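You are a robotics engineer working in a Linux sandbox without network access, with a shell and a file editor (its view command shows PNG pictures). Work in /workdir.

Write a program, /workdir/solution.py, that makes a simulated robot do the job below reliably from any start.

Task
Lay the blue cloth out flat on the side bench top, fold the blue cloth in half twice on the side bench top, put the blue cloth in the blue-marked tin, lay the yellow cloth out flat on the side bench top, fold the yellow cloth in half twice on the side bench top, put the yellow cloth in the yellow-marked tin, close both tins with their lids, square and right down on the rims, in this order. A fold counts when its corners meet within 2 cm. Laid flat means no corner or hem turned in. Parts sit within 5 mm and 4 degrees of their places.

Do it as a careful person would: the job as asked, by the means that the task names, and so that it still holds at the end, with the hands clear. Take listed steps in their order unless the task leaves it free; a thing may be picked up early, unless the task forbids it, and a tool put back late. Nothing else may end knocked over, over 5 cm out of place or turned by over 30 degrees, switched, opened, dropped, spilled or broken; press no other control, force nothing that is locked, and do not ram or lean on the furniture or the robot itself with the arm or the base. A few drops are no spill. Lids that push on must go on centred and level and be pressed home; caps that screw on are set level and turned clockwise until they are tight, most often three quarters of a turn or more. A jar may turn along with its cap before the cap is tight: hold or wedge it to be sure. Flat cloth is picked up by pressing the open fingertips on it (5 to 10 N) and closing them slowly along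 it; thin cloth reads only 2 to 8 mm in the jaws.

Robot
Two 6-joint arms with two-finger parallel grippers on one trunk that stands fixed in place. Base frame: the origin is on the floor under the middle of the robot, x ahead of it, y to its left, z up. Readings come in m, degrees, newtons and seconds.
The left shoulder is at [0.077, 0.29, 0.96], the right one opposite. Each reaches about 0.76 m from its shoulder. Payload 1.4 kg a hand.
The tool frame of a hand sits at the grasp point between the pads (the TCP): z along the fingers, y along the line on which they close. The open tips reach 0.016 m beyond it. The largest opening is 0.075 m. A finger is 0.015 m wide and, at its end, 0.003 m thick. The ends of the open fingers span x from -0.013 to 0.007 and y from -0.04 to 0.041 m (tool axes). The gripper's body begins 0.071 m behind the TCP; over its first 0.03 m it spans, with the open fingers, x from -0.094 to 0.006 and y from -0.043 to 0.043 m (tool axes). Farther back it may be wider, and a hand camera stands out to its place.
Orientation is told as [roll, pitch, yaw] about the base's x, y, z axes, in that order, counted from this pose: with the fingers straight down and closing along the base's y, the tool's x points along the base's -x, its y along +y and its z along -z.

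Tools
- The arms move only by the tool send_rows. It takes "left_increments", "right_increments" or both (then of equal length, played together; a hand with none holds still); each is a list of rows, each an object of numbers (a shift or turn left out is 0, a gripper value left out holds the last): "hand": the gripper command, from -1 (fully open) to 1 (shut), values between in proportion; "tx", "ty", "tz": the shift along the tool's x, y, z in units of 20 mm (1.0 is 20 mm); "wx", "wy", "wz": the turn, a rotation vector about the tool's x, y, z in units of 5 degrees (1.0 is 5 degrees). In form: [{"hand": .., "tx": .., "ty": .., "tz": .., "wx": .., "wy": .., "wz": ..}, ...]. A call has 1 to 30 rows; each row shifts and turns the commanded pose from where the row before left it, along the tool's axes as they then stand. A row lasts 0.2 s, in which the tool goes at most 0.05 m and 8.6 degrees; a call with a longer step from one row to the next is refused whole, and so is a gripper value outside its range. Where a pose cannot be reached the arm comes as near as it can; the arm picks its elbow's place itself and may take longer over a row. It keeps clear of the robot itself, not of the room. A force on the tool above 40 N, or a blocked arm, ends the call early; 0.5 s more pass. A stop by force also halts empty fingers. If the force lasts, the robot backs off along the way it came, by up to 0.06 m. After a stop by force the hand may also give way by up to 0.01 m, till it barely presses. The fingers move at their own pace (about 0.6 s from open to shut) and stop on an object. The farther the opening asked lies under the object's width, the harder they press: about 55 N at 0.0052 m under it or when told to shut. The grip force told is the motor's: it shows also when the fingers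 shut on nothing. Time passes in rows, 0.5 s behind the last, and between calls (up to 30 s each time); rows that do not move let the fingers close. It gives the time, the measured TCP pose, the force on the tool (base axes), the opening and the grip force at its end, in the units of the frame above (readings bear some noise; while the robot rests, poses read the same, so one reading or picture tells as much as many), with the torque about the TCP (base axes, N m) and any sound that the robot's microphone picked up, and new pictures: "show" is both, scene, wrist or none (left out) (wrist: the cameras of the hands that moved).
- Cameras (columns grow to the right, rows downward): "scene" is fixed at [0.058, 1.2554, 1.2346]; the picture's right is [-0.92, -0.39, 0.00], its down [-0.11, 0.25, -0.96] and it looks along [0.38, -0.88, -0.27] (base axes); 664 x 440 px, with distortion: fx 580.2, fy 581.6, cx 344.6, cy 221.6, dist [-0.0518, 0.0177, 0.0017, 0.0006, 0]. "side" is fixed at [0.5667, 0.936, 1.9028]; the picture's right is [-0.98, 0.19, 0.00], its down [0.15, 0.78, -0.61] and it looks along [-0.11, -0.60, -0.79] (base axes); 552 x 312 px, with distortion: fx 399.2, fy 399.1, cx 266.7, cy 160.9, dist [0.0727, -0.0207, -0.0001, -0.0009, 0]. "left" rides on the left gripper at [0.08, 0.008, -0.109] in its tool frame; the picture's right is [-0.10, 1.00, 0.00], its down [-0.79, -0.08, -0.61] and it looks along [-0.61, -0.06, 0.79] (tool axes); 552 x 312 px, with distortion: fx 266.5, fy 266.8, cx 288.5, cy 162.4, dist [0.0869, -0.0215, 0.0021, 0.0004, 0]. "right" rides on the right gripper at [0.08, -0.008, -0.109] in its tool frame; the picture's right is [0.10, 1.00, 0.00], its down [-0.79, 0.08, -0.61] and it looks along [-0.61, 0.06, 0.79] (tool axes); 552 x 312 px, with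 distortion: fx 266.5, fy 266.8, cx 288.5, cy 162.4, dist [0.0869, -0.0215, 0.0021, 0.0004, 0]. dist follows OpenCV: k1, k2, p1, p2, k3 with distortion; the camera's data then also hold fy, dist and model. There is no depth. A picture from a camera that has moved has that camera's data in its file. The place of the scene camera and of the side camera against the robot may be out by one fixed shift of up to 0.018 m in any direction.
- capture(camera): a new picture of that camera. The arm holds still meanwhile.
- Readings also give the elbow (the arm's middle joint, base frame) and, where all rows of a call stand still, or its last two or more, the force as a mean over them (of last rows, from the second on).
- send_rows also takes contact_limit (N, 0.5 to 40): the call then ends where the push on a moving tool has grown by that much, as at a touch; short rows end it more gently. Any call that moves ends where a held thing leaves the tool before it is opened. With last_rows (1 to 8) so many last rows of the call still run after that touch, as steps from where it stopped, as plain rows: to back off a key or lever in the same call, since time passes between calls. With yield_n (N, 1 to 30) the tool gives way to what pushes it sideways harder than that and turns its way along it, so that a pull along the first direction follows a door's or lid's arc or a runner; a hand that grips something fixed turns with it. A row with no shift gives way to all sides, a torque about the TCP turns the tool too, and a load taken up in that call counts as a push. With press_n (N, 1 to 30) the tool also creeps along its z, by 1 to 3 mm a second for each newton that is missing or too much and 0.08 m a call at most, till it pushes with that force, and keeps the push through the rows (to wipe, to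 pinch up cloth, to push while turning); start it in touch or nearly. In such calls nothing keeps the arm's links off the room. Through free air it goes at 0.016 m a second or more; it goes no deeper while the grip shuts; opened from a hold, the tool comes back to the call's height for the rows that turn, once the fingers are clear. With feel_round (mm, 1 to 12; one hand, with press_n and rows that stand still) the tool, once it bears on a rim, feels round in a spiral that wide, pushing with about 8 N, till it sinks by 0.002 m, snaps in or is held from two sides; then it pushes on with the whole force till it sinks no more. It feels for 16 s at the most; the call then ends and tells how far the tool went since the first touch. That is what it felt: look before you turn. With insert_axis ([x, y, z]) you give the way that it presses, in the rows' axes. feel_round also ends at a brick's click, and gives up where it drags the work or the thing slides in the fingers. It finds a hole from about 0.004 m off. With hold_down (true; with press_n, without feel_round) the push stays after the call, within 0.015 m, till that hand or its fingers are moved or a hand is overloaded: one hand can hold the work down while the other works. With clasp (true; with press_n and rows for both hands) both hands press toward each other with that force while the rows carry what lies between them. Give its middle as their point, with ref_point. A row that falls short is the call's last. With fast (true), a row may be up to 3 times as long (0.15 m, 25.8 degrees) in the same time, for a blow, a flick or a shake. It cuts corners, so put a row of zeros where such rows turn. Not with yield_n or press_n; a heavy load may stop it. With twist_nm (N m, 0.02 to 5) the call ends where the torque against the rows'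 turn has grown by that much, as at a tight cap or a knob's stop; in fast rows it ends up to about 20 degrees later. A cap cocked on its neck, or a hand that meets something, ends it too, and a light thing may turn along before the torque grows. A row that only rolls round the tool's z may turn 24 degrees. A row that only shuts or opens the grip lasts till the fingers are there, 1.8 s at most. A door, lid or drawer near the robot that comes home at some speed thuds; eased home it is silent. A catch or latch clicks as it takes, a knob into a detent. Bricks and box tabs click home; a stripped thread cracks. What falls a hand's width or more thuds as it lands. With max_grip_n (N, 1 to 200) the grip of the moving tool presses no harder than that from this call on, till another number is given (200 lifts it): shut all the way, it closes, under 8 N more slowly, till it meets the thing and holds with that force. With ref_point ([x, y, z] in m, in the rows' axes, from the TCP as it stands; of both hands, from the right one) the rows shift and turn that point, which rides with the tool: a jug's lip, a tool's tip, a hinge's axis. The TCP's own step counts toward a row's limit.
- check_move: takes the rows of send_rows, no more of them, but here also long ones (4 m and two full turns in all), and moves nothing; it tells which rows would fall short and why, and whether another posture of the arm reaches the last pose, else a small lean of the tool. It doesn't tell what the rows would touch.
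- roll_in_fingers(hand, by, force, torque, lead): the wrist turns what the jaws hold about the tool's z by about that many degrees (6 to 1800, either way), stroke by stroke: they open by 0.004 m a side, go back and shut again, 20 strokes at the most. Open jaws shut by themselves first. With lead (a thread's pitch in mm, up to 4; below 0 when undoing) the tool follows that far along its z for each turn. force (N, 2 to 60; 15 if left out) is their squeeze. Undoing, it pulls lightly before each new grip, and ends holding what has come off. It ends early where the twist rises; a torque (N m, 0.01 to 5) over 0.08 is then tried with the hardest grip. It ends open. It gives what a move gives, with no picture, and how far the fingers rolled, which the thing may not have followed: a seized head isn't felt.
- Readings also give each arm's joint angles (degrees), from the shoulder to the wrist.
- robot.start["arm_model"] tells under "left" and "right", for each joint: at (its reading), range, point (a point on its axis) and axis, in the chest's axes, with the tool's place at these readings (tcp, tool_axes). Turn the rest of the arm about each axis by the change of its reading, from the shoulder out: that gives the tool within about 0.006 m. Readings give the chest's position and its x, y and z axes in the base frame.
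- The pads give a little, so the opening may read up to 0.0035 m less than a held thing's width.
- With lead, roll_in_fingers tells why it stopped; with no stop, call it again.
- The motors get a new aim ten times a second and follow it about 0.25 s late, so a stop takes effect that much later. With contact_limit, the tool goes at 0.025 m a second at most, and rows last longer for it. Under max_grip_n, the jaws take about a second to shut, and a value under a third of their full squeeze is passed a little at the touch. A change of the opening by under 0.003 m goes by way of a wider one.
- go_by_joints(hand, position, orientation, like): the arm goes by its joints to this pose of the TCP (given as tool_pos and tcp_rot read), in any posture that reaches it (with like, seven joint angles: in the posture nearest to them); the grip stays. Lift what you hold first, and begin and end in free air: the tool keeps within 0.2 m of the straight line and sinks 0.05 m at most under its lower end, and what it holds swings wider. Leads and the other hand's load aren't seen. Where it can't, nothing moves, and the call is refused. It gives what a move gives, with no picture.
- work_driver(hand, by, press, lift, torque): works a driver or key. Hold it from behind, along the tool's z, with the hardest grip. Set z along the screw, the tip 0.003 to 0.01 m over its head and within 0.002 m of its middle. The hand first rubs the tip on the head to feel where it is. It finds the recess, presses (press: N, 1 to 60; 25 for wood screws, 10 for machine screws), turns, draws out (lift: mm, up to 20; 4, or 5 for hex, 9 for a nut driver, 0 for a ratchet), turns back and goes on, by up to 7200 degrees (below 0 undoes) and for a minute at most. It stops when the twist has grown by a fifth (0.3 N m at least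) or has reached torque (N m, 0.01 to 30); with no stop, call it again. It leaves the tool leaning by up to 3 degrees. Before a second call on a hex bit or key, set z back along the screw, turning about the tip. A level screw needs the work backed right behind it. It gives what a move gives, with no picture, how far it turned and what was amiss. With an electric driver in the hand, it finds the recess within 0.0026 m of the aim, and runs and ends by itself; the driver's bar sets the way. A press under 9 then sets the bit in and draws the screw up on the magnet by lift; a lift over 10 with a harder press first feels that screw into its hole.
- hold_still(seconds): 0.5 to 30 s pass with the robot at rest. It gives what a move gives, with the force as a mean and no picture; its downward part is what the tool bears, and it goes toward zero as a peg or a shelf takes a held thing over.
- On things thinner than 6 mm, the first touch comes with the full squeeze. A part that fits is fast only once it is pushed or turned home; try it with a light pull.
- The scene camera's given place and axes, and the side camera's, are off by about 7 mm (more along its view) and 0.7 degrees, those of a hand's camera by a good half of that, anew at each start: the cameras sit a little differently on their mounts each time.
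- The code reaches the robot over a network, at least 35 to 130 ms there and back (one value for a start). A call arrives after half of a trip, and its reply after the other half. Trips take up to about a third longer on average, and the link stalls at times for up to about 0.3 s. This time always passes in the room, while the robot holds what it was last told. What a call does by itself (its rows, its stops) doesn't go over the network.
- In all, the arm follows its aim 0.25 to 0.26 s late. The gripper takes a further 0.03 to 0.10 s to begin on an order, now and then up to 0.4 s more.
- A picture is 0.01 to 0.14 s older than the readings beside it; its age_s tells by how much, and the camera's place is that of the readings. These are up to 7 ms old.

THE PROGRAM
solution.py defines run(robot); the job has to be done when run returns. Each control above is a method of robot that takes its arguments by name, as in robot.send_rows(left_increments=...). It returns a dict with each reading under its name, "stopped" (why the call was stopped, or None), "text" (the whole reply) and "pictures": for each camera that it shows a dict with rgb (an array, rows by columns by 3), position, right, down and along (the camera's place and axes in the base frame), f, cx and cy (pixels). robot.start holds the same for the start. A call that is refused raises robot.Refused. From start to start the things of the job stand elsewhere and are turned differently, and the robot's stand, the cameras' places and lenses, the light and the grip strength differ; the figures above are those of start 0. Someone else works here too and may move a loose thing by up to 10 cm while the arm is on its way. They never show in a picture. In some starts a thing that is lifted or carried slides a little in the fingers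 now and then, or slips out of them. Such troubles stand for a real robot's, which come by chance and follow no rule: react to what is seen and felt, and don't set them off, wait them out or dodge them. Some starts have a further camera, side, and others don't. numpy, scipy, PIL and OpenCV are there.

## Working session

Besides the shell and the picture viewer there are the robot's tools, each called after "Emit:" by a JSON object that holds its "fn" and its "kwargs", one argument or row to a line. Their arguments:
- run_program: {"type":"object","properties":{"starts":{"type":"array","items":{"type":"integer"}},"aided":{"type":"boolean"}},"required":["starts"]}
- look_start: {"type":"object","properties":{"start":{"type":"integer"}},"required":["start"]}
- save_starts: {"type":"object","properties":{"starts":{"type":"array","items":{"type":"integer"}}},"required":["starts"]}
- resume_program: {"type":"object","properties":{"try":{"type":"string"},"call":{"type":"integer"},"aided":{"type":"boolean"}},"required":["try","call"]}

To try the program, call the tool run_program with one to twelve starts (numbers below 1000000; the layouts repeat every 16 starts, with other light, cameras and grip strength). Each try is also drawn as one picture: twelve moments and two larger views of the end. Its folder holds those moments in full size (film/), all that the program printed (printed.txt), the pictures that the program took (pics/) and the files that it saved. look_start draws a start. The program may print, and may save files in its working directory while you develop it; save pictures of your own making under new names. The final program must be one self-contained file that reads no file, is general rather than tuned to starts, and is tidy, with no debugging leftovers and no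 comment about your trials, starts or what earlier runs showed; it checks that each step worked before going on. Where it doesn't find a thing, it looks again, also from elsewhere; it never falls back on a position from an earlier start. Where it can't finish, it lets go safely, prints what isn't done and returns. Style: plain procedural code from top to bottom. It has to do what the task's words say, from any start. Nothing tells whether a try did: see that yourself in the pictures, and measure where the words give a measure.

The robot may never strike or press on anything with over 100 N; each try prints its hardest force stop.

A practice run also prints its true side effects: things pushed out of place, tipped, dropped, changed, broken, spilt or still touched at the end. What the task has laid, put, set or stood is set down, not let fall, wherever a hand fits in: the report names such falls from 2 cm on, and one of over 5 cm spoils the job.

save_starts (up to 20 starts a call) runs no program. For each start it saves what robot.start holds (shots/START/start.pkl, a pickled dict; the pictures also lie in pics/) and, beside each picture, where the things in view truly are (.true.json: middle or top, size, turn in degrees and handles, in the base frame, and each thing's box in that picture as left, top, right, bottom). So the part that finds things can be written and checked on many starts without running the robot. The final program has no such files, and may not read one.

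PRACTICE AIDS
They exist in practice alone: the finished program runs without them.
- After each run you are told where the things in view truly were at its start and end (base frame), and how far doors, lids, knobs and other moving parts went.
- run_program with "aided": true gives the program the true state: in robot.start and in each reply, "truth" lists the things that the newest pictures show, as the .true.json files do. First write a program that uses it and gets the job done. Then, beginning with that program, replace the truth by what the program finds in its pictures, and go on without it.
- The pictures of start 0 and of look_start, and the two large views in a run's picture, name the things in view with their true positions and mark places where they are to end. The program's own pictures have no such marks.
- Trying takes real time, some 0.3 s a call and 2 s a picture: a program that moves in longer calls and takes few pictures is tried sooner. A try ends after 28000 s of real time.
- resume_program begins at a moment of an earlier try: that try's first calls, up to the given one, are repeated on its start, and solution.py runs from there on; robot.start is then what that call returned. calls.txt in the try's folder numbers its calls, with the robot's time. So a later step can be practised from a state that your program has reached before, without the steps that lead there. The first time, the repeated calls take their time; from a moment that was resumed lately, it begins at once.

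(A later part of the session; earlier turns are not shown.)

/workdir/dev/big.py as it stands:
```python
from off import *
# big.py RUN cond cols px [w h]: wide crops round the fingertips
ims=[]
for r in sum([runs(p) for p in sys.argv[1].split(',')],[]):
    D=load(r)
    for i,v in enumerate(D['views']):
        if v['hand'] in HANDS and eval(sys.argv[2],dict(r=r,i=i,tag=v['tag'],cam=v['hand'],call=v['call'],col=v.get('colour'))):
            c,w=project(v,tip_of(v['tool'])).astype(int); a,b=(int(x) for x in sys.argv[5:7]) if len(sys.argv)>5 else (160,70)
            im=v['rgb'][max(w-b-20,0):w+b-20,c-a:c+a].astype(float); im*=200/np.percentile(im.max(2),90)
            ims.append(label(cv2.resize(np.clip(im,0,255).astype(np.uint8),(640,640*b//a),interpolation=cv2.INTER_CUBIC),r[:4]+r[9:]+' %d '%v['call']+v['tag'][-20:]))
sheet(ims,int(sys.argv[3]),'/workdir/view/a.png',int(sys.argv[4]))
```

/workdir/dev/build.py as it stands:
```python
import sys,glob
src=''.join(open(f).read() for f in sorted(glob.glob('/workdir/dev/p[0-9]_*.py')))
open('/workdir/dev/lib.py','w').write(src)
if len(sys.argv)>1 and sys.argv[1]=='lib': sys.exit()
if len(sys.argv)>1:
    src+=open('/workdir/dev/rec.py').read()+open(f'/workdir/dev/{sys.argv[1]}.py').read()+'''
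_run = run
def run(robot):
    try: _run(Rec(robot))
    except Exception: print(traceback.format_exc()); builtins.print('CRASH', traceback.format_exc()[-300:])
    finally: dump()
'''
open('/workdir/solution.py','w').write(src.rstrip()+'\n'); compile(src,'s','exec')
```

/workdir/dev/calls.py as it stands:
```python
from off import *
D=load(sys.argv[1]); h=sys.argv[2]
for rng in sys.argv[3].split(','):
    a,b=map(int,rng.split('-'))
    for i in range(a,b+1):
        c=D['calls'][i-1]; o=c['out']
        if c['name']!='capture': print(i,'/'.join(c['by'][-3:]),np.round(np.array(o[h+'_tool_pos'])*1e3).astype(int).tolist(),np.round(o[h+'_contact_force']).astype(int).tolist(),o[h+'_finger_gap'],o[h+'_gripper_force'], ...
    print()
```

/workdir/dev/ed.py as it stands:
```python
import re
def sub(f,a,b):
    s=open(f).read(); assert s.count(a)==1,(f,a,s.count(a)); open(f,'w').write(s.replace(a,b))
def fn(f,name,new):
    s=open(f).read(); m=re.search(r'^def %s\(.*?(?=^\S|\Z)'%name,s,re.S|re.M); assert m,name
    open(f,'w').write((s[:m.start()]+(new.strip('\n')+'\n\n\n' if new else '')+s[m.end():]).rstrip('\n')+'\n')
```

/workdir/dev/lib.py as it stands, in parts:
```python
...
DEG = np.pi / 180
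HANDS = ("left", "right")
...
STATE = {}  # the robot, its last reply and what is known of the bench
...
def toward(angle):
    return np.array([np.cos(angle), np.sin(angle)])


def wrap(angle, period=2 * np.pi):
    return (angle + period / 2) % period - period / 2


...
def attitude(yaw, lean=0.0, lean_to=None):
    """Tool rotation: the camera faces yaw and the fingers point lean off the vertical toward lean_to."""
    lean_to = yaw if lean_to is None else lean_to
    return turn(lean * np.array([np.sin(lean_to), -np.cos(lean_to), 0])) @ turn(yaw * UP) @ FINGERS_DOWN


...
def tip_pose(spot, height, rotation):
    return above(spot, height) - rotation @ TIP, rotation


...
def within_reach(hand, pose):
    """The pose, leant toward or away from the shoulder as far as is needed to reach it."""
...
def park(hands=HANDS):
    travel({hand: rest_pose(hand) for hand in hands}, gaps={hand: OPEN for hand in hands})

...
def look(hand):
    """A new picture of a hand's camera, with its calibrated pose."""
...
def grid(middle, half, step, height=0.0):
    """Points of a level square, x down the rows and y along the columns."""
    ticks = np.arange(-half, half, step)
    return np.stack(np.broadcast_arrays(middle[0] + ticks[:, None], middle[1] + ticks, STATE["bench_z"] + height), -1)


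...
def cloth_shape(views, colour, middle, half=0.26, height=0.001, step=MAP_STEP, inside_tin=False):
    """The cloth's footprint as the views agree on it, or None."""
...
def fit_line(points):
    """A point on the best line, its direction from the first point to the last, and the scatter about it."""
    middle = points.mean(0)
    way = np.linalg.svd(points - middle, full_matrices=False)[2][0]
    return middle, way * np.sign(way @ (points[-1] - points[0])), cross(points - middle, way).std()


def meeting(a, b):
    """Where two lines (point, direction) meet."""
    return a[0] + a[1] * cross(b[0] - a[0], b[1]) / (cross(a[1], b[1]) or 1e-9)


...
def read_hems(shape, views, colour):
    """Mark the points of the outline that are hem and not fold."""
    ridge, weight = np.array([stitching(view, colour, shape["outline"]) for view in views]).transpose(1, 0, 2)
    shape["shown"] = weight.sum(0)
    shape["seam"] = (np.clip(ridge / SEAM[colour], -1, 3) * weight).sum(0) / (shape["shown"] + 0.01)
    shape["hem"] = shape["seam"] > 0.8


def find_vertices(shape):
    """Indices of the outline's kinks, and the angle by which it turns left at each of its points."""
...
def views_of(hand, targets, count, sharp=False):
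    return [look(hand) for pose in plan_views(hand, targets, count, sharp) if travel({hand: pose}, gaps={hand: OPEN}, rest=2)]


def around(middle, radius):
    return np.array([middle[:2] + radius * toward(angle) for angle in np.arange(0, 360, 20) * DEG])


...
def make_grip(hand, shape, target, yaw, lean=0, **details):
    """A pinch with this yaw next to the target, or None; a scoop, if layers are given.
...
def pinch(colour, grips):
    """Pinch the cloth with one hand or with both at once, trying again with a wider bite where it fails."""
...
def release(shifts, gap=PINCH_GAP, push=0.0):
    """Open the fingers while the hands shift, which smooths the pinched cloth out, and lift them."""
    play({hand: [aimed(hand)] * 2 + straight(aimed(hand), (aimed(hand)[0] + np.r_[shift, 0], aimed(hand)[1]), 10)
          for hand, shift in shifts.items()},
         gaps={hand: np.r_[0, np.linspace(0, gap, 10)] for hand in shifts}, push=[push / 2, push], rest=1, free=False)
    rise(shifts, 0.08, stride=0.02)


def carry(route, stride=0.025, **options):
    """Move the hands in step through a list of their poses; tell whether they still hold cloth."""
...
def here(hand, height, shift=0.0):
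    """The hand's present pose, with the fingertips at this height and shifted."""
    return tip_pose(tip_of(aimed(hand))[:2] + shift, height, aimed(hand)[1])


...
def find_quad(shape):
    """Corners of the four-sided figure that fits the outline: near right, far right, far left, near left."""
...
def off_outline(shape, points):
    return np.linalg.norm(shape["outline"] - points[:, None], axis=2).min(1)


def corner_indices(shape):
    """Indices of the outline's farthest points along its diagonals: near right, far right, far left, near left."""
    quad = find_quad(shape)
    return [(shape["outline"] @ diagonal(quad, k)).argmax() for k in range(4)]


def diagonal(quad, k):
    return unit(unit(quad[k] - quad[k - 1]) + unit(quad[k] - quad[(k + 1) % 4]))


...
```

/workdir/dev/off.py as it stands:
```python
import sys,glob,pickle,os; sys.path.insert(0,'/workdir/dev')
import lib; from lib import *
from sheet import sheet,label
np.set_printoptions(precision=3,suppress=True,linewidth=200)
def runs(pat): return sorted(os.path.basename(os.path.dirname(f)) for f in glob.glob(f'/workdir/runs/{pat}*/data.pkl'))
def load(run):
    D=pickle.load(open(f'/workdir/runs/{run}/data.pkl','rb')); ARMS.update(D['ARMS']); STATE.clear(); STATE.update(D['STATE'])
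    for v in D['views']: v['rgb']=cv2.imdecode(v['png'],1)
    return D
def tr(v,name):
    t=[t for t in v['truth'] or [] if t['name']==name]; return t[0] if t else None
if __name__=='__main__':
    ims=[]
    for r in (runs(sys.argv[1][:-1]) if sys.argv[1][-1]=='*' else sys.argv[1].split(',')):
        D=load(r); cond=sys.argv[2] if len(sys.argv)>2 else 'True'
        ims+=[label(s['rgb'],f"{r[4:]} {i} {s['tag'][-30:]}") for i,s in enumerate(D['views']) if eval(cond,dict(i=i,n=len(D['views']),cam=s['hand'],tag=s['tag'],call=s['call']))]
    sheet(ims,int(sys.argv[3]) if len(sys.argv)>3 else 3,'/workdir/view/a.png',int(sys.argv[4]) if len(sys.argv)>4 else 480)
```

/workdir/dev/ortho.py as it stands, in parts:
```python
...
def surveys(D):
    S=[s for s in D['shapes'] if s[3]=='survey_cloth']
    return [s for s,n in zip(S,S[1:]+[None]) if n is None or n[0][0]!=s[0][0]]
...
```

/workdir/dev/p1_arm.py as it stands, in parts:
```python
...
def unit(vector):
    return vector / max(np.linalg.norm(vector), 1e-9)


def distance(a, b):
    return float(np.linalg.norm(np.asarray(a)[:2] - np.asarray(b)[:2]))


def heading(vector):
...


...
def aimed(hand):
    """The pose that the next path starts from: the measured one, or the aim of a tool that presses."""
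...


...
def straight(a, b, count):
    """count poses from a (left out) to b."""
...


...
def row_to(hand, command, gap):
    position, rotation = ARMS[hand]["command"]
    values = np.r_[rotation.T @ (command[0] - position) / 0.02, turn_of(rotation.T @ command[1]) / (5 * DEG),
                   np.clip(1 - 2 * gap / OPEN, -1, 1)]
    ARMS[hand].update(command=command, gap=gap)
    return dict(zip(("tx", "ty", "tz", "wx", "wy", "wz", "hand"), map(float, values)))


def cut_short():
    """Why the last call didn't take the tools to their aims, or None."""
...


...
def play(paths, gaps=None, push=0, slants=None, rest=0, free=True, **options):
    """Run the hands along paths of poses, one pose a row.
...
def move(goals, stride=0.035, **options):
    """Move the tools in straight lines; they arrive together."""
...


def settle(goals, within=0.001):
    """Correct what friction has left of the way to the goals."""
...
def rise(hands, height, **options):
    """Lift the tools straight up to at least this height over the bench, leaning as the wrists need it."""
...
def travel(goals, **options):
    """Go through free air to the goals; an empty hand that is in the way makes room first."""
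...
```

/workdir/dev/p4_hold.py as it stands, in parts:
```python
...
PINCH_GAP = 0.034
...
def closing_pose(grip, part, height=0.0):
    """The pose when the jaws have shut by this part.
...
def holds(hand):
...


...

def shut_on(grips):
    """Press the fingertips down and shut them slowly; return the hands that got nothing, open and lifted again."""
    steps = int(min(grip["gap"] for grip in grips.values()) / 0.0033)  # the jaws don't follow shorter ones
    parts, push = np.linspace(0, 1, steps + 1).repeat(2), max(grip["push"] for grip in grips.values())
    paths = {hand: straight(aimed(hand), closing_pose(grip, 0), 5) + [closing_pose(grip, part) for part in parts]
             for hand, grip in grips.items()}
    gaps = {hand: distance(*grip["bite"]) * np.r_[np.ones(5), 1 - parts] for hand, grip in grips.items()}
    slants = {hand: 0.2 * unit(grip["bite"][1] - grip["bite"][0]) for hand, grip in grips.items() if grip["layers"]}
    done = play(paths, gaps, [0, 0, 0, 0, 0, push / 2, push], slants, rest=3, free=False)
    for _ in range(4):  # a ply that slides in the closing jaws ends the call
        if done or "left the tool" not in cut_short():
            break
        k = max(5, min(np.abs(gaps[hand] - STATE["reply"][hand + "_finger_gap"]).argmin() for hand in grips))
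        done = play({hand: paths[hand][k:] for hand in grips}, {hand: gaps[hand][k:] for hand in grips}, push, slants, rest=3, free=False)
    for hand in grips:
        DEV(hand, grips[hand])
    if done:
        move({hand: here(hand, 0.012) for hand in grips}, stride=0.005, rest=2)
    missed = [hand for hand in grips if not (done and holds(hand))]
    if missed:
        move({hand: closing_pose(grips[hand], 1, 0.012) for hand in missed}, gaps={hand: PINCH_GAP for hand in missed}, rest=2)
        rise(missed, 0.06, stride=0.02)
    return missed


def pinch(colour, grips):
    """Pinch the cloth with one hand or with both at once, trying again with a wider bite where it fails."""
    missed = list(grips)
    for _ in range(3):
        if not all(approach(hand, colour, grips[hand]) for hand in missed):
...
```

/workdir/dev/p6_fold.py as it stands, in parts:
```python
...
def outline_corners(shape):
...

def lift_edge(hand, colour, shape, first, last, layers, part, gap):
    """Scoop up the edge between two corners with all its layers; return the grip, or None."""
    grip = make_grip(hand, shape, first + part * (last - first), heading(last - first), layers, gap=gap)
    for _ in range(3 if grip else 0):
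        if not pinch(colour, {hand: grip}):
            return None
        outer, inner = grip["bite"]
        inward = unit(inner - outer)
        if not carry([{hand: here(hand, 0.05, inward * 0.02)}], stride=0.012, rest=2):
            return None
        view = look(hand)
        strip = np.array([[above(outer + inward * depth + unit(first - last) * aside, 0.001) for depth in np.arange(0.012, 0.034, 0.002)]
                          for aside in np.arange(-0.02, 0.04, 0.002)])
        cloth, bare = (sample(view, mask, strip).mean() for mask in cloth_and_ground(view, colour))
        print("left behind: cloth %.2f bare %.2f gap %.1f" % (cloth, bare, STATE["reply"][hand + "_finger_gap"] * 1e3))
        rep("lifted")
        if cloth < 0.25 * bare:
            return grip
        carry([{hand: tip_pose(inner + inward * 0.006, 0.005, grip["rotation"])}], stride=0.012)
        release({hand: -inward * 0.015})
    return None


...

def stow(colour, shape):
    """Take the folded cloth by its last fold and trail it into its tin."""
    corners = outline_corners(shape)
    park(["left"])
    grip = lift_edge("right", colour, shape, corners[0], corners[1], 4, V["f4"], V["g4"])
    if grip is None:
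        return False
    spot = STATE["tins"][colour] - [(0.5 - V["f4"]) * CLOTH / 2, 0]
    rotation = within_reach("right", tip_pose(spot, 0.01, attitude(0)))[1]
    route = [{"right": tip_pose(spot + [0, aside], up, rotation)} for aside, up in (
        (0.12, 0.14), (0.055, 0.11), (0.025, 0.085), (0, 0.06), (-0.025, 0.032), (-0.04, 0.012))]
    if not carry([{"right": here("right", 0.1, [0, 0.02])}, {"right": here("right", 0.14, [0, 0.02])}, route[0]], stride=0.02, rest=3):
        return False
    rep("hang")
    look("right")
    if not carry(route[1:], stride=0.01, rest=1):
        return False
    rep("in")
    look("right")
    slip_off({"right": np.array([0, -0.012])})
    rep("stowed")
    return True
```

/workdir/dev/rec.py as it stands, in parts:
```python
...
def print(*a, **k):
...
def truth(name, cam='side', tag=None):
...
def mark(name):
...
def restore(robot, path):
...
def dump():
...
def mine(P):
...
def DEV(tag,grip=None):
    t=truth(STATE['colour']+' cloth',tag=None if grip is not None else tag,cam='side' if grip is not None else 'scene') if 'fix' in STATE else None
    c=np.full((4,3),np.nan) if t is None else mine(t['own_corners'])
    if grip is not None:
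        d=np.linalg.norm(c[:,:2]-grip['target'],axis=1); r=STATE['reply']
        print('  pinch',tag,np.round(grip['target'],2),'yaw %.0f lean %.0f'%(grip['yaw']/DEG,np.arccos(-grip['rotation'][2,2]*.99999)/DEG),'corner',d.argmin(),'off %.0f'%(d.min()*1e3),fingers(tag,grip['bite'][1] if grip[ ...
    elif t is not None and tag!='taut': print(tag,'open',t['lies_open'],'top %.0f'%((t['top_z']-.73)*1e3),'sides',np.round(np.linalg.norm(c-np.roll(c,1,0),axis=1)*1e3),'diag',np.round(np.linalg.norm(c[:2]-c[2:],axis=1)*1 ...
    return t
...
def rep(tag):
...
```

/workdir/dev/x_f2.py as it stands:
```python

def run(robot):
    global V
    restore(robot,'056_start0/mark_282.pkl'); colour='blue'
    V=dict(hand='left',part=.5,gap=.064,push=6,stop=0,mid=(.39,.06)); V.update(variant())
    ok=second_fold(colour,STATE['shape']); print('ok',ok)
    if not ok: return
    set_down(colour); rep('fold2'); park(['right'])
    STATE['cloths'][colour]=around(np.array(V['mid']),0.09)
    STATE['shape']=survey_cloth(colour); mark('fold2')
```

```bash
cd /workdir/dev; ./L '063' "^\[" 200; python3 zoom.py '063*' "True" 6 260
```

```text
== 063_start0
[0] VARIANT push=9
[6] move cut short: stopped in row 10 (left hand): the held thing left the tool
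[8] pinch left [0.39 0.07] yaw 4 lean 0 corner 1 off 100 gap 2.5 tilt 0.3 outer 0,-0.1 inner 3,-0.0 F -2,12 T 0.01
[10] pinched pairs 5 [324,168,5]+[-3,-2,3] 14 [331,-21,1]+[4,13,1] top 36 0.37 [385,76,7]2.5
[14] lifted pairs 10 [330,149,2]+[-8,-5,4] 12 [332,0,1]+[5,11,1] top 78 0.3 [384,76,49]2.5
[16] hang all 45 at [346,164] [[-13,-15,21],[-7,-15,31],[-2,19,21],[21,11,8]] top 145 0.11 [391,161,116]2.5
[19] laid all 42 at [344,119] [[-12,-7,3],[-7,-12,1],[-3,5,6],[22,13,15]] top 50 0.24 [391,27,13]2.5
[21] ok True
[22] fold2 all 41 at [344,118] [[-12,-6,3],[-7,-11,2],[-3,5,7],[22,12,16]] top 29 0.27
[35] cpu 2
```

View /workdir/view/a.png

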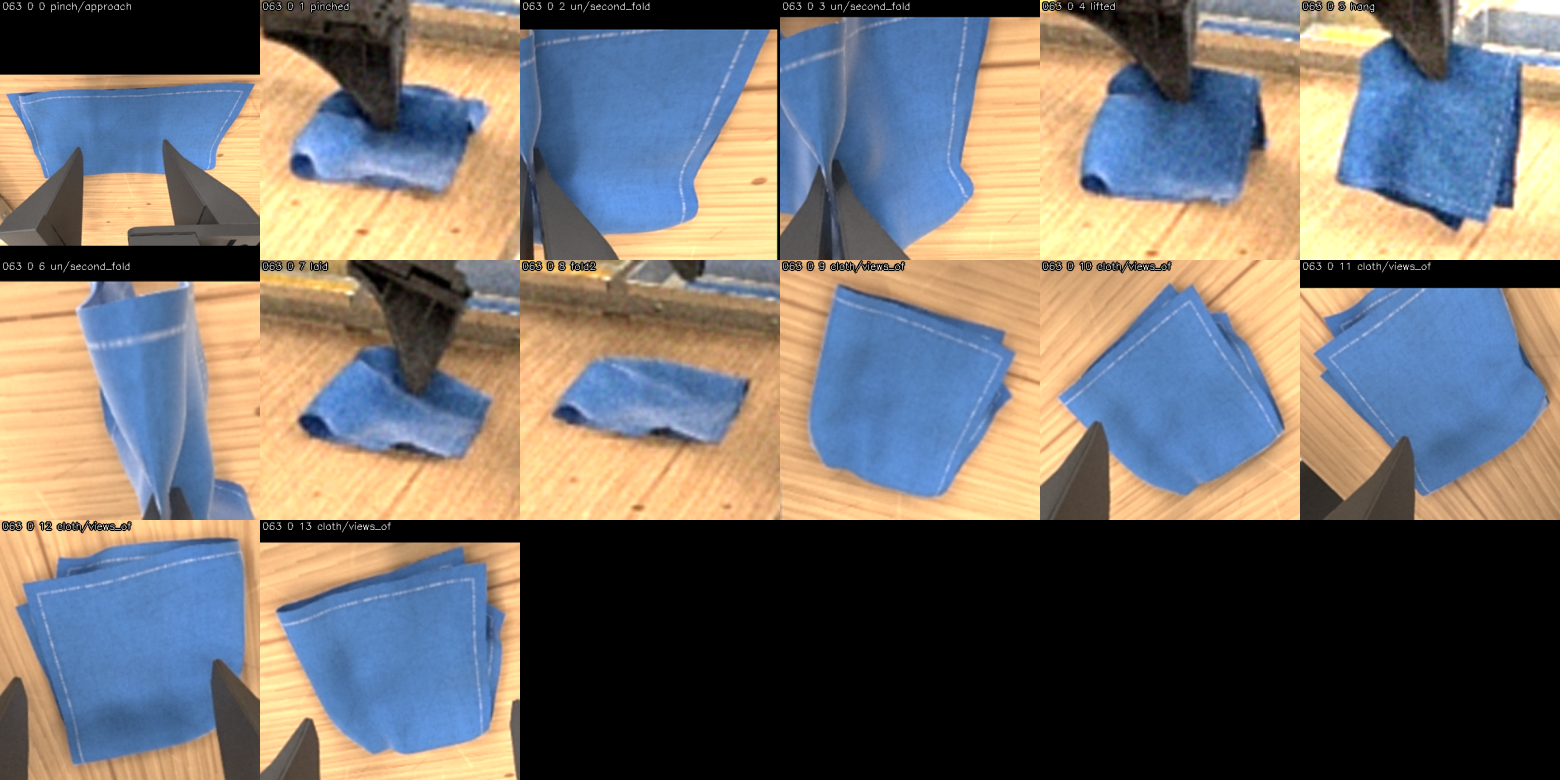

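```bash
cd /workdir/dev
python3 - <<'E'
from ed import *
fn('p6_fold.py','lift_edge','')
fn('p6_fold.py','stow','''
def stow(colour, shape):
    """Pinch up a ridge across the folded cloth, stand it in its tin and press the ridge out again."""
    corners = outline_corners(shape)
    middle, _, angle = cv2.minAreaRect(shape["outline"].astype(np.float32))
    yaw = wrap(angle * DEG, np.pi / 2)
    park(["left"])
    grip = make_grip("right", shape, middle - toward(yaw) * V["off"], yaw, gap=V["g4"], push=V["p4"])
    if not (grip and pinch(colour, {"right": grip})):
        return False
    rep("pinched")
    look("right")
    spot = STATE["tins"][colour] - [V["off"], 0]
    rotation = within_reach("right", tip_pose(spot, 0.0, attitude(0)))[1]
    if not carry([{"right": here("right", 0.11)}, {"right": tip_pose(spot, 0.11, rotation)}], stride=0.02, rest=3):
        return False
    rep("hang")
    look("right")
    if not carry([{"right": tip_pose(spot, 0.008, rotation)}], stride=0.012, rest=1):
        return False
    rep("in")
    look("right")
    release({"right": np.zeros(2)}, grip["gap"], 5)
    rep("stowed")
    return True
''')
sub('x_f2.py',"mark('fold2')\n","mark('fold2')\n    stow(colour,STATE['shape']); views_of('right',around(STATE['tins'][colour],0.08),2,True)\n")
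sub('x_f2.py',"push=6,","push=9,off=.02,g4=.066,p4=11,")
E
printf 'part=.28\n' > queue.txt; python3 build.py x_f2
```

```text
(no output)
```

Emit:
{"fn": "resume_program", "kwargs": {
  "try": "056_start0",
  "call": 282,
  "aided": true
}}

```text
start 0: the program ran to its end; ended at 738 s after 82 calls; force stops 0; side effects: none; picture: runs/064_start0/film.png
truly, at the start (base frame, m): blue cloth middle [0.391, 0.293, 0.744], its own corners [[0.364, 0.39, 0.733], [0.393, 0.325, 0.731], [0.427, 0.254, 0.742], [0.334, 0.336, 0.731]], 29% lying open; side bench top top [0.534, -0.04, 0.73], turned -90.0 degrees; blue-marked tin top [0.404, -0.22, 0.733], turned -90.0 degrees; yellow cloth middle [0.631, 0.311, 0.746], its own corners [[0.539, 0.385, 0.738], [0.576, 0.339, 0.731], [0.733, 0.276, 0.731], [0.698, 0.356, 0.732]], 30% lying open; yellow-marked tin top [0.586, -0.22, 0.733], turned -90.0 degrees; square tin lid middle [0.395, -0.431, 0.747], turned -93.0 degrees; square tin lid middle [0.638, -0.43, 0.747], turned 92.0 degrees; strapped tin pair middle [0.495, -0.22, 0.75], turned -90.0 degrees
truly, at the end (base frame, m): blue cloth middle [0.377, -0.231, 0.743], its own corners [[0.325, -0.162, 0.759], [0.325, -0.184, 0.765], [0.332, -0.199, 0.744], [0.337, -0.202, 0.74]], 24% lying open; side bench top top [0.534, -0.04, 0.73], turned -90.0 degrees; blue-marked tin top [0.404, -0.22, 0.733], turned -90.0 degrees; yellow cloth middle [0.631, 0.311, 0.746], its own corners [[0.539, 0.385, 0.738], [0.576, 0.339, 0.731], [0.733, 0.276, 0.731], [0.698, 0.356, 0.732]], 30% lying open; yellow-marked tin top [0.586, -0.22, 0.733], turned -90.0 degrees; square tin lid middle [0.395, -0.431, 0.747], turned -93.0 degrees; square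 tin lid middle [0.638, -0.43, 0.747], turned 92.0 degrees; strapped tin pair middle [0.495, -0.22, 0.75], turned -90.0 degrees
```

```bash
cd /workdir/dev; ./L '064' "^\[" 200; python3 zoom.py '064*' "i>1" 7 220
```

```text
== 064_start0
[0] VARIANT part=.28
[6] move cut short: stopped in row 3 (left hand): the held thing left the tool
[7] move cut short: stopped in row 7 (left hand): the held thing left the tool
[8] move cut short: stopped in row 6 (left hand): the held thing left the tool
[10] pinch left [0.36 0.07] yaw 4 lean 0 corner 1 off 81 gap 4.8 tilt -0.9 outer -6,0.2 inner -1,0.1 F -2,12 T 0.06
[12] pinched pairs 5 [318,163,4]+[-3,0,4] 45 [329,-42,1]+[-8,44,0] top 24 0.42 [359,75,8]5.0
[16] lifted pairs 5 [316,134,2]+[-3,1,4] 44 [329,-26,1]+[-7,43,0] top 67 0.35 [359,75,51]5.0
[18] hang all 39 at [357,161] [[-2,-19,1],[1,0,36],[-3,9,26],[4,10,25]] top 133 0.11 [390,160,117]5.0
[21] laid all 28 at [349,109] [[6,-14,1],[-4,-7,4],[-4,10,11],[2,12,9]] top 40 0.22 [389,28,13]4.8
[23] ok True
[24] fold2 all 29 at [349,110] [[6,-15,1],[-4,-8,3],[-4,10,9],[2,13,8]] top 35 0.24
[44] move cut short: stopped in row 19 (right hand): the held thing left the tool
[45] move cut short: stopped in row 19 (right hand): the held thing left the tool
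[46] move cut short: stopped in row 7 (right hand): the held thing left the tool
[47] move cut short: stopped in row 7 (right hand): the held thing left the tool
[48] move cut short: stopped in row 11 (right hand): the held thing left the tool
[49] pinch right [0.39 0.07] yaw 8 lean 12 corner 2 off 45 gap 4.4 tilt 0.8 outer 1,1.9 inner 5,2.0 F 0,4 T 0.00
[61] move cut short: stopped in row 25 (right hand): the held thing left the tool
[64] pinch right [0.39 0.07] yaw 8 lean 12 corner 0 off 40 gap 2.5 tilt -0.1 outer 1,1.0 inner 4,1.0 F -2,13 T 0.06
[66] pinched all 18 at [353,90] [[7,-3,1],[-9,1,8],[-3,-4,5],[6,6,11]] top 53 0.18 [394,70,10]2.5
[69] hang all 83 at [324,-183] [[-8,32,48],[-15,11,58],[8,-23,107],[16,-20,91]] top 144 0.18 [379,-222,110]2.5
[72] in all 56 at [332,-178] [[-8,31,30],[-7,10,37],[2,-24,23],[14,-16,24]] top 43 0.22 [376,-224,10]2.5
[76] stowed all 46 at [329,-186] [[-5,25,29],[-5,3,35],[2,-12,14],[7,-15,10]] top 46 0.24
[82] cpu 2
```

View /workdir/view/a.png

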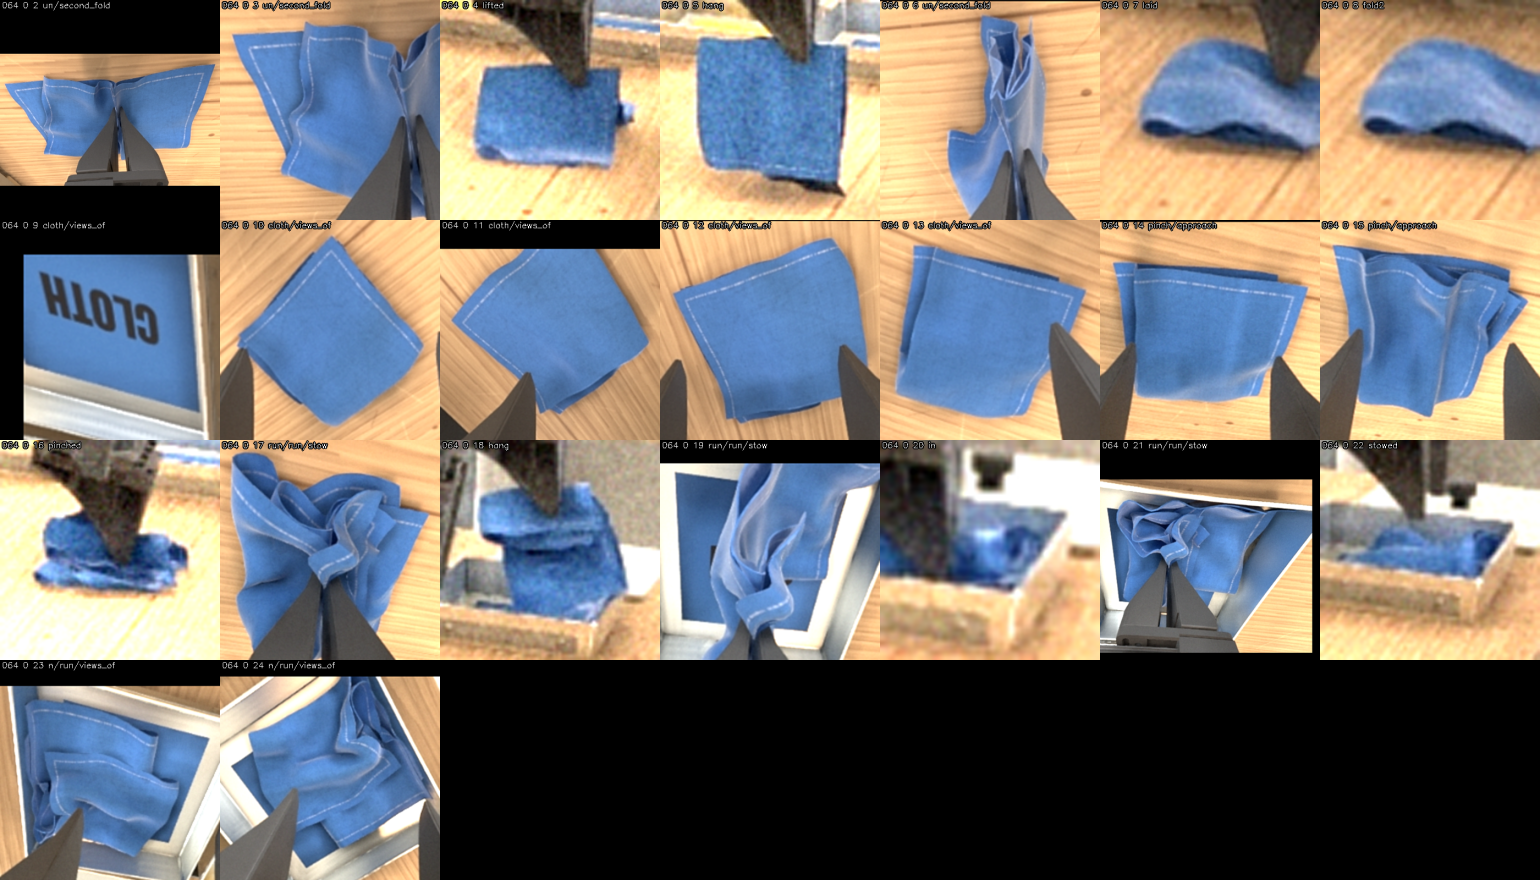

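```bash
cd /workdir/dev
grep -m3 "cut short" ../runs/064_start0/log.txt; sed -n 4,9p ../runs/064_start0/calls.txt | cut -c1-300; python3 calls.py 064_start0 left 4-10; python3 calls.py 064_start0 right 42-49
```

```text
[6 598s 71r] move cut short: stopped in row 3 (left hand): the held thing left the tool; the commanded pose is now the measured one
[7 601s 88r] move cut short: stopped in row 7 (left hand): the held thing left the tool; the commanded pose is now the measured one
[8 603s 103r] move cut short: stopped in row 6 (left hand): the held thing left the tool; the commanded pose is now the measured one
4 5.3 s send_rows
5 5.5 s capture
6 5.7 s capture
7 8.1 s send_rows
8 13.0 s send_rows
9 13.2 s capture
4 <genexpr>/approach/play [364, 70, 764] [1, 0, 0] 0.064 0.0  
5 pinch/shut_on/play [359, 73, 746] [0, 0, 13] 0.023 2.6  
6 pinch/shut_on/play [359, 73, 748] [0, 0, 4] 0.0216 5.0 row 3 (left hand): the held thing left the tool; the commanded pose is now the measured one 
7 pinch/shut_on/play [360, 73, 748] [1, 1, 5] 0.0133 0.0 row 7 (left hand): the held thing left the tool; the commanded pose is now the measured one 
8 pinch/shut_on/play [360, 73, 748] [1, 1, 4] 0.0068 0.9 row 6 (left hand): the held thing left the tool; the commanded pose is now the measured one 
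9 pinch/shut_on/play [360, 73, 746] [-2, 2, 12] 0.0048 10.5  

42 <genexpr>/approach/play [398, 64, 771] [0, 0, 1] 0.066 0.0  
43 settle/move/play [397, 62, 766] [-2, -3, 1] 0.066 0.0  
44 pinch/shut_on/play [396, 68, 751] [0, 0, 4] 0.0488 0.0 row 19 (right hand): the held thing left the tool; the commanded pose is now the measured one 
45 pinch/shut_on/play [396, 67, 751] [0, 1, 5] 0.0263 0.0 row 19 (right hand): the held thing left the tool; the commanded pose is now the measured one 
46 pinch/shut_on/play [397, 66, 751] [0, 0, 6] 0.019 0.6 row 7 (right hand): the held thing left the tool; the commanded pose is now the measured one 
47 pinch/shut_on/play [396, 67, 751] [0, 0, 5] 0.0157 0.1 row 7 (right hand): the held thing left the tool; the commanded pose is now the measured one 
48 pinch/shut_on/play [397, 67, 751] [0, 0, 4] 0.0044 2.9 row 11 (right hand): the held thing left the tool; the commanded pose is now the measured one 
```

```bash
cd /workdir/dev; python3 calls.py 064_start0 left 10-21;  python3 calls.py 060_start0 right 17-30; python3 calls.py 063_start0 left 4-12
```

```text
11 shut_on/move/play [363, 71, 755] [-1, 0, -2] 0.005 10.5  
14 second_fold/carry/play [363, 71, 799] [0, 0, -2] 0.005 10.8  
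17 second_fold/carry/play [395, 159, 865] [2, -1, -1] 0.005 10.5  
20 second_fold/carry/play [386, 15, 760] [-3, 3, 0] 0.0048 10.2  

17 settle/move/play [355, 67, 762] [-1, -2, 1] 0.05 0.2  
18 settle/move/play [359, 70, 764] [-2, -3, 0] 0.05 0.0  
19 pinch/shut_on/play [360, 69, 748] [-1, 0, 10] 0.008 42.4  
21 shut_on/move/play [357, 65, 755] [0, 0, -1] 0.0077 40.2  
24 second_fold/carry/play [357, 64, 796] [0, 0, -2] 0.0077 40.6  
27 hang/carry/play [302, 120, 880] [0, -3, 0] 0.0024 12.0  
29 lay_doubled/carry/play [400, 24, 758] [-1, 0, 3] 0.0027 13.6  

4 <genexpr>/approach/play [390, 71, 765] [1, 0, 0] 0.064 0.0  
5 pinch/shut_on/play [389, 72, 746] [-2, 0, 11] 0.0221 1.7  
6 pinch/shut_on/play [389, 70, 748] [0, 0, 5] 0.0063 0.0 row 10 (left hand): the held thing left the tool; the commanded pose is now the measured one 
7 pinch/shut_on/play [388, 68, 746] [-3, 2, 12] 0.0025 55.0  
9 shut_on/move/play [388, 71, 755] [0, 1, -2] 0.0025 54.8  
12 second_fold/carry/play [387, 72, 797] [-1, 0, -2] 0.0025 55.1  
```

```bash
cd /workdir/dev; python3 - <<'E'
from off import *
for r in runs('056')+runs('047_start1')+runs('061')+runs('062')+runs('064'):
    D=pickle.load(open(f'/workdir/runs/{r}/data.pkl','rb')); out=[]
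    for c in D['calls']:
        if c['by'][-3:]==['shut_on','move','play'] or c['by'][-3:]==['pinch','move','play']:
            for h in HANDS:
                o=c['out']
                if .0004<o[h+'_finger_gap']<.015 and o[h+'_tool_pos'][2]<.77: out.append('%.1f:%d'%(o[h+'_finger_gap']*1e3,o[h+'_gripper_force']))
    print(r,' '.join(out[:22]))
E
```

```text
056_start0 1.8:55 1.8:55 1.8:55 1.9:55 1.8:55 1.8:54 1.8:54 1.6:54 1.8:53 2.3:54 2.3:55
056_start1 2.0:50 2.0:50 2.0:50 2.0:49 2.0:50 2.0:50 2.0:50 1.7:31 1.7:50 1.7:50 1.4:50 1.4:49 2.0:50 1.7:49 1.7:49 2.5:42
056_start2 2.1:52 2.1:52 1.8:51 1.3:52 1.3:52 1.8:51 1.8:52 1.8:52 1.8:52 1.3:52 1.8:52 1.8:52 2.3:52 2.3:51
056_start3 1.7:54 1.7:53 1.7:53 1.7:54 1.7:53 1.7:54 1.7:54 1.7:53 1.7:54 1.7:54 1.7:53
056_start4 1.6:40 1.6:41 1.6:50 1.6:51 1.6:51 1.8:50 1.6:51 1.6:51 1.8:51 1.6:50 1.6:50 1.6:51 1.6:50 1.6:51 1.6:50 1.8:51
056_start5 2.0:57 1.8:58 2.0:55 1.8:58 2.1:58 2.1:57 1.7:57 2.1:57 2.1:58 2.1:57 2.1:58 1.7:58 1.6:57 1.6:57 1.7:57 1.2:58 1.6:58 1.6:57 1.6:58 1.8:58 1.8:57 2.5:58
056_start6 1.7:49 1.7:48 1.5:50 1.3:50
056_start7 1.5:59 1.5:60 1.5:60 1.7:60 1.4:59 1.4:60 1.7:59 1.3:60 1.3:60 1.5:60 1.7:59 1.7:59 1.7:60 1.7:60
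047_start1 1.7:49 1.7:49 1.7:49 1.7:50 1.7:50 1.7:49 1.7:49 1.7:50 1.7:50 1.7:50 1.7:49 2.5:49 2.0:50 2.2:50
047_start10 1.7:59 1.7:60 1.7:60 1.9:59 1.7:60 1.5:60 1.5:60 1.7:60 1.7:59 1.7:59 1.1:59 1.7:60 1.7:60 1.7:60 2.1:59 1.9:60 2.5:59
047_start11 1.7:53 1.7:53 1.7:54 1.5:53 1.4:53 1.4:53 1.9:52 1.7:54 1.9:53 1.9:54 1.7:53 1.9:53 1.9:54 1.9:53 1.5:54 1.9:54 1.9:53 1.5:54 2.4:36 2.0:54 2.2:53 2.2:54
061_start0 1.2:54 1.2:55 1.8:54
062_start0 1.6:54 1.6:54 2.6:54
064_start0 5.0:10 2.5:54
```

```bash
cd /workdir/dev
python3 - <<'E'
from ed import *
sub('p1_arm.py','map(float, values)))','map(float, values.round(6))))')
fn('p4_hold.py','shut_on','''
def shut_on(grips):
    """Press the fingertips down and shut them slowly; return the hands that got nothing, open and lifted again."""
    steps = int(min(grip["gap"] for grip in grips.values()) / V["step"])  # the jaws don't follow shorter ones
    parts = np.delete(np.linspace(0, 1, steps + 1), -2).repeat(V["rep"])
    push = max(grip["push"] for grip in grips.values())
    paths = {hand: [closing_pose(grip, part) for part in parts] for hand, grip in grips.items()}
    gaps = {hand: distance(*grip["bite"]) * (1 - parts) for hand, grip in grips.items()}
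    slants = {hand: 0.2 * unit(grip["bite"][1] - grip["bite"][0]) for hand, grip in grips.items() if grip["layers"]}
    done = play({hand: straight(aimed(hand), path[0], 5) + path[:1] * 2 for hand, path in paths.items()},
                push=[0, 0, 0, 0, 0, push / 2, push], slants=slants, rest=1, free=False)
    for _ in range(10 if done else 0):  # a ply that slides in the closing jaws ends the call
        k = min(np.count_nonzero(gaps[hand][:-1] > STATE["reply"][hand + "_finger_gap"] - 0.003) for hand in grips)
        done = play({hand: paths[hand][k:] for hand in grips}, {hand: gaps[hand][k:] for hand in grips}, push, slants, rest=2, free=False)
        if done or "left the tool" not in cut_short():
            break
    for hand in grips:
        if done and STATE["reply"][hand + "_finger_gap"] > 0.004:  # the cloth has wedged the jaws
            print("wedged", STATE["reply"][hand + "_finger_gap"], STATE["reply"][hand + "_gripper_force"])
            play({hand: paths[hand][-1:]}, {hand: [STATE["reply"][hand + "_finger_gap"] + 0.005] * 2 + [0]}, push, slants, rest=5, free=False)
        DEV(hand, grips[hand])
    if done:
        move({hand: here(hand, 0.012) for hand in grips}, stride=0.005, rest=2)
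    missed = [hand for hand in grips if not (done and holds(hand))]
    if missed:
        move({hand: closing_pose(grips[hand], 1, 0.012) for hand in missed}, gaps={hand: PINCH_GAP for hand in missed}, rest=2)
        rise(missed, 0.06, stride=0.02)
    return missed
''')
E
cat > x_t2.py <<'E'

def run(robot):
    global V
    restore(robot,'056_start0/mark_282.pkl'); colour='blue'; shape=STATE['shape']; hand='left'
    for part,gap,push,step,r in eval(open('/workdir/dev/queue.txt').read()):
        V=dict(step=step,rep=r); c=mine(truth('blue cloth')['own_corners'])
        yaw=heading(c[3]-c[0])-np.pi/2
        grip=make_grip(hand,shape,(c[0]+c[3])[:2]/2+toward(yaw)*.115*part,yaw,gap=gap,push=push)
        travel({hand:closing_pose(grip,0,.06)},gaps={hand:gap}); move({hand:closing_pose(grip,0,.02)},rest=2); settle({hand:closing_pose(grip,0,.02)},.002)
        shut_on({hand:grip}); d=mine(truth('blue cloth')['own_corners']); look(hand); f=STATE['reply'][hand+'_gripper_force']
        carry([{hand:closing_pose(grip,1,0)}]); release({hand:np.zeros(2)},gap,push); e=mine(truth('blue cloth')['own_corners']); look(hand)
        print('RES',part,gap,push,step,r,'gather B T T B',np.round((d-c)[:,1]*1e3),'left',np.round((e-c)[:,1]*1e3),f)
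E
echo '[(.4,.064,12,.0033,1),(.4,.064,5,.0033,1),(.3,.064,12,.0033,1),(.4,.074,9,.0033,1),(.4,.036,12,.0033,1),(.4,.064,9,.008,1)]' > queue.txt; python3 build.py x_t2
```

```text
(no output)
```

Emit:
{"fn": "resume_program", "kwargs": {
  "try": "056_start0",
  "call": 282,
  "aided": true
}}

```text
start 0: the program ran to its end; ended at 755 s after 107 calls; force stops 0; side effects: none; picture: runs/065_start0/film.png
truly, at the start (base frame, m): blue cloth middle [0.391, 0.293, 0.744], its own corners [[0.364, 0.39, 0.733], [0.393, 0.325, 0.731], [0.427, 0.254, 0.742], [0.334, 0.336, 0.731]], 29% lying open; side bench top top [0.534, -0.04, 0.73], turned -90.0 degrees; blue-marked tin top [0.404, -0.22, 0.733], turned -90.0 degrees; yellow cloth middle [0.631, 0.311, 0.746], its own corners [[0.539, 0.385, 0.738], [0.576, 0.339, 0.731], [0.733, 0.276, 0.731], [0.698, 0.356, 0.732]], 30% lying open; yellow-marked tin top [0.586, -0.22, 0.733], turned -90.0 degrees; square tin lid middle [0.395, -0.431, 0.747], turned -93.0 degrees; square tin lid middle [0.638, -0.43, 0.747], turned 92.0 degrees; strapped tin pair middle [0.495, -0.22, 0.75], turned -90.0 degrees
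truly, at the end (base frame, m): blue cloth middle [0.399, 0.068, 0.738], its own corners [[0.349, -0.018, 0.731], [0.38, -0.012, 0.732], [0.334, 0.13, 0.734], [0.351, 0.149, 0.737]], 32% lying open; side bench top top [0.534, -0.04, 0.73], turned -90.0 degrees; blue-marked tin top [0.404, -0.22, 0.733], turned -90.0 degrees; yellow cloth middle [0.631, 0.311, 0.746], its own corners [[0.539, 0.385, 0.738], [0.576, 0.339, 0.731], [0.733, 0.276, 0.731], [0.698, 0.356, 0.732]], 30% lying open; yellow-marked tin top [0.586, -0.22, 0.733], turned -90.0 degrees; square tin lid middle [0.395, -0.431, 0.747], turned -93.0 degrees; square tin lid middle [0.638, -0.43, 0.747], turned 92.0 degrees; strapped tin pair middle [0.495, -0.22, 0.75], turned -90.0 degrees
```

```bash
cd /workdir/dev; ./L '065' "^\[" 150; python3 big.py 065 "True" 4 400 240 110
```

```text
== 065_start0
[8] move cut short: stopped in row 16 (left hand): the held thing left the tool
[10] pinch left [0.37 0.07] yaw 2 lean 0 corner 1 off 94 gap 2.5 tilt 0.3 outer 1,-0.3 inner 3,-0.3 F 3,12 T -0.02
[18] RES 0.4 0.064 12 0.0033 1 gather B T T B [ 32 31 -27 -24.] left [12 9 -4 1.] 55.0
[27] pinch left [0.39 0.08] yaw -1 lean 0 corner 1 off 93 gap 2.5 tilt -0.5 outer -5,0.5 inner -3,0.5 F 2,6 T -0.06
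[35] RES 0.4 0.064 5 0.0033 1 gather B T T B [ 20 19 -36 -27.] left [ 2 1 -15 -6.] 55.4
[44] wedged 0.0041 6.1
[46] pinch left [0.39 0.08] yaw 2 lean 0 corner 1 off 78 gap 2.5 tilt -0.5 outer -1,-0.6 inner 2,-0.7 F -0,16 T 0.03
[54] RES 0.3 0.064 12 0.0033 1 gather B T T B [ 33 29 -37 -36.] left [ 14 9 -21 -20.] 37.4
[61] move cut short: stopped in row 18 (left hand): the held thing left the tool
[62] wedged 0.0083 14.0
[64] pinch left [0.4 0.08] yaw 2 lean 0 corner 1 off 65 gap 2.7 tilt 0.1 outer -1,-0.2 inner 1,-0.2 F 1,12 T -0.04
[72] RES 0.4 0.074 9 0.0033 1 gather B T T B [ 34 36 -23 -25.] left [11 9 -9 -7.] 55.3
[79] wedged 0.0045 11.3
[81] pinch left [0.4 0.08] yaw 2 lean 0 corner 1 off 68 gap 3.5 tilt -0.7 outer -6,-0.2 inner -3,-0.3 F -1,16 T -0.04
[89] RES 0.4 0.036 12 0.0033 1 gather B T T B [ 13 18 -12 -11.] left [-6 -5 -5 -3.] 55.4
[97] wedged 0.006 7.3
[99] pinch left [0.4 0.07] yaw -0 lean 0 corner 1 off 56 gap 4.5 tilt -0.1 outer -3,-0.0 inner 1,-0.1 F -1,11 T -0.01
[107] RES 0.4 0.064 9 0.008 1 gather B T T B [ 29 33 -31 -30.] left [ 1 3 -13 -12.] 12.7
[107] cpu 2
```

View /workdir/view/a.png

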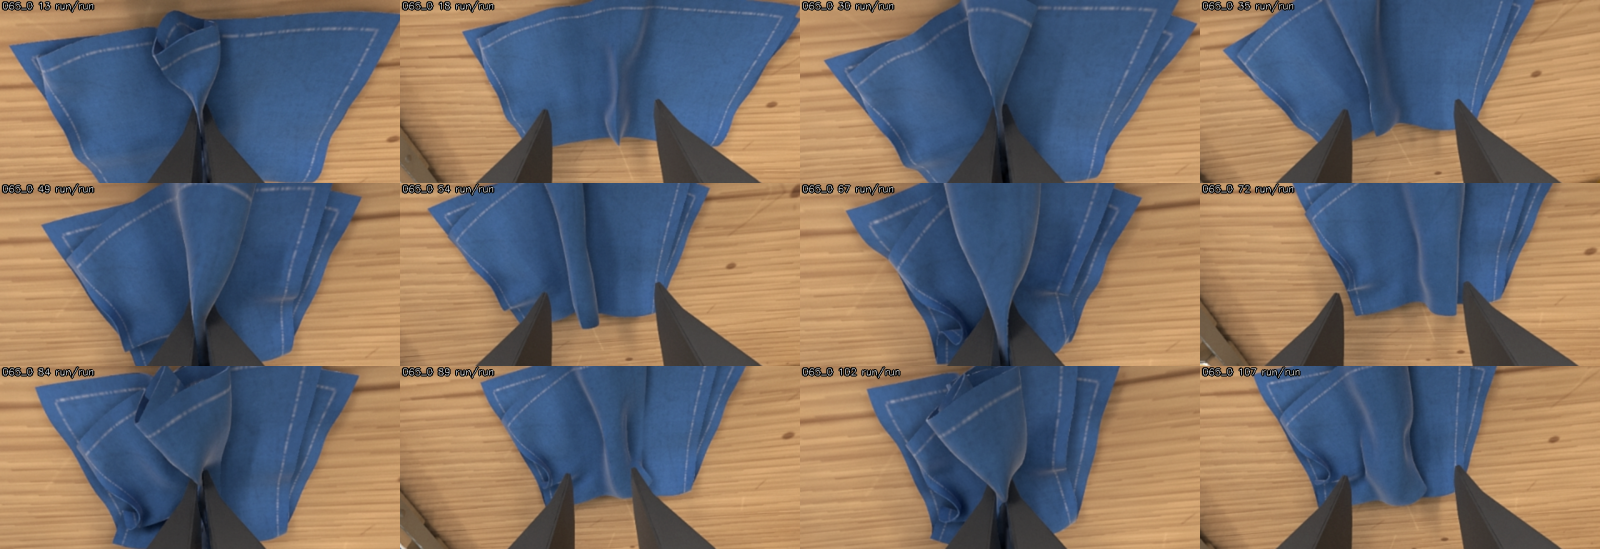

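```bash
cd /workdir/dev
cat > t_c.py <<'E'
from ortho import *
def blunt(shape,k):
    o=shape['outline']; a,b=(fit_line(o.take(k+w*np.arange(22,50),axis=0,mode='wrap')) for w in (1,-1)); m=meeting(a,b)
    return off_outline(shape,m[None])[0]
rows=[]
for r in sum([runs(p) for p in sys.argv[1:]],[]):
    D=load(r)
    if 'fix' not in STATE: continue
    for i,s in enumerate(surveys(D)):
        V=[D['views'][j] for j in s[0]]; col=s[1][0]
        t=[x for x in (tr(v,col+' cloth') for v in V) if x]
        if not t or t[-1]['lies_open']<.85: continue
        sh=cloth_shape(V,*s[1],**s[2]); read_hems(sh,V,col); c=mine(t[-1]['own_corners']); z=np.array(t[-1]['own_corners'])[:,2]-.73
        K=corner_indices(sh); P=sh['outline'][K]; bend=find_vertices(sh)[1]; J=[np.linalg.norm(c-p,axis=1).argmin() for p in P]
        off=np.median(c[J]-P,axis=0); q=find_quad(sh)
        for n,(k,j) in enumerate(zip(K,J)):
            seam=min(sh["seam"].take(k+w*np.arange(8,30),mode="wrap").mean() for w in (1,-1))
            rows.append((-(c[j]-P[n]-off*0)@diagonal(q,n)*1e3,blunt(sh,k)*1e3,bend.take(k+np.arange(-4,5),mode='wrap').max()/DEG,bend.take(k+np.arange(-30,31),mode='wrap').min()/DEG,seam,z[j]*1e3,j,int(r[:3]),int(r[9:]),i))
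pickle.dump(rows,open('corners.pkl','wb'))
import matplotlib; matplotlib.use('Agg'); import matplotlib.pyplot as p
R=np.array(rows); f,a=p.subplots(1,4,figsize=(15,4))
for k,n in enumerate(['blunt','bend','minbend','seam']): a[k].scatter(R[:,0],R[:,k+1].clip(-99,30 if k==0 else 200),c=R[:,5],s=12); a[k].set_title(n); a[k].grid()
p.tight_layout(); p.savefig('/workdir/view/a.png')
E
python3 -c "import matplotlib" ; python3 t_c.py 047 056 2>&1 | tail -3
```

```text
    import matplotlib; matplotlib.use('Agg'); import matplotlib.pyplot as p
    ^^^^^^^^^^^^^^^^^
ModuleNotFoundError: No module named 'matplotlib'Traceback (most recent call last):
  File "<string>", line 1, in <module>
    import matplotlib
ModuleNotFoundError: No module named 'matplotlib'
```

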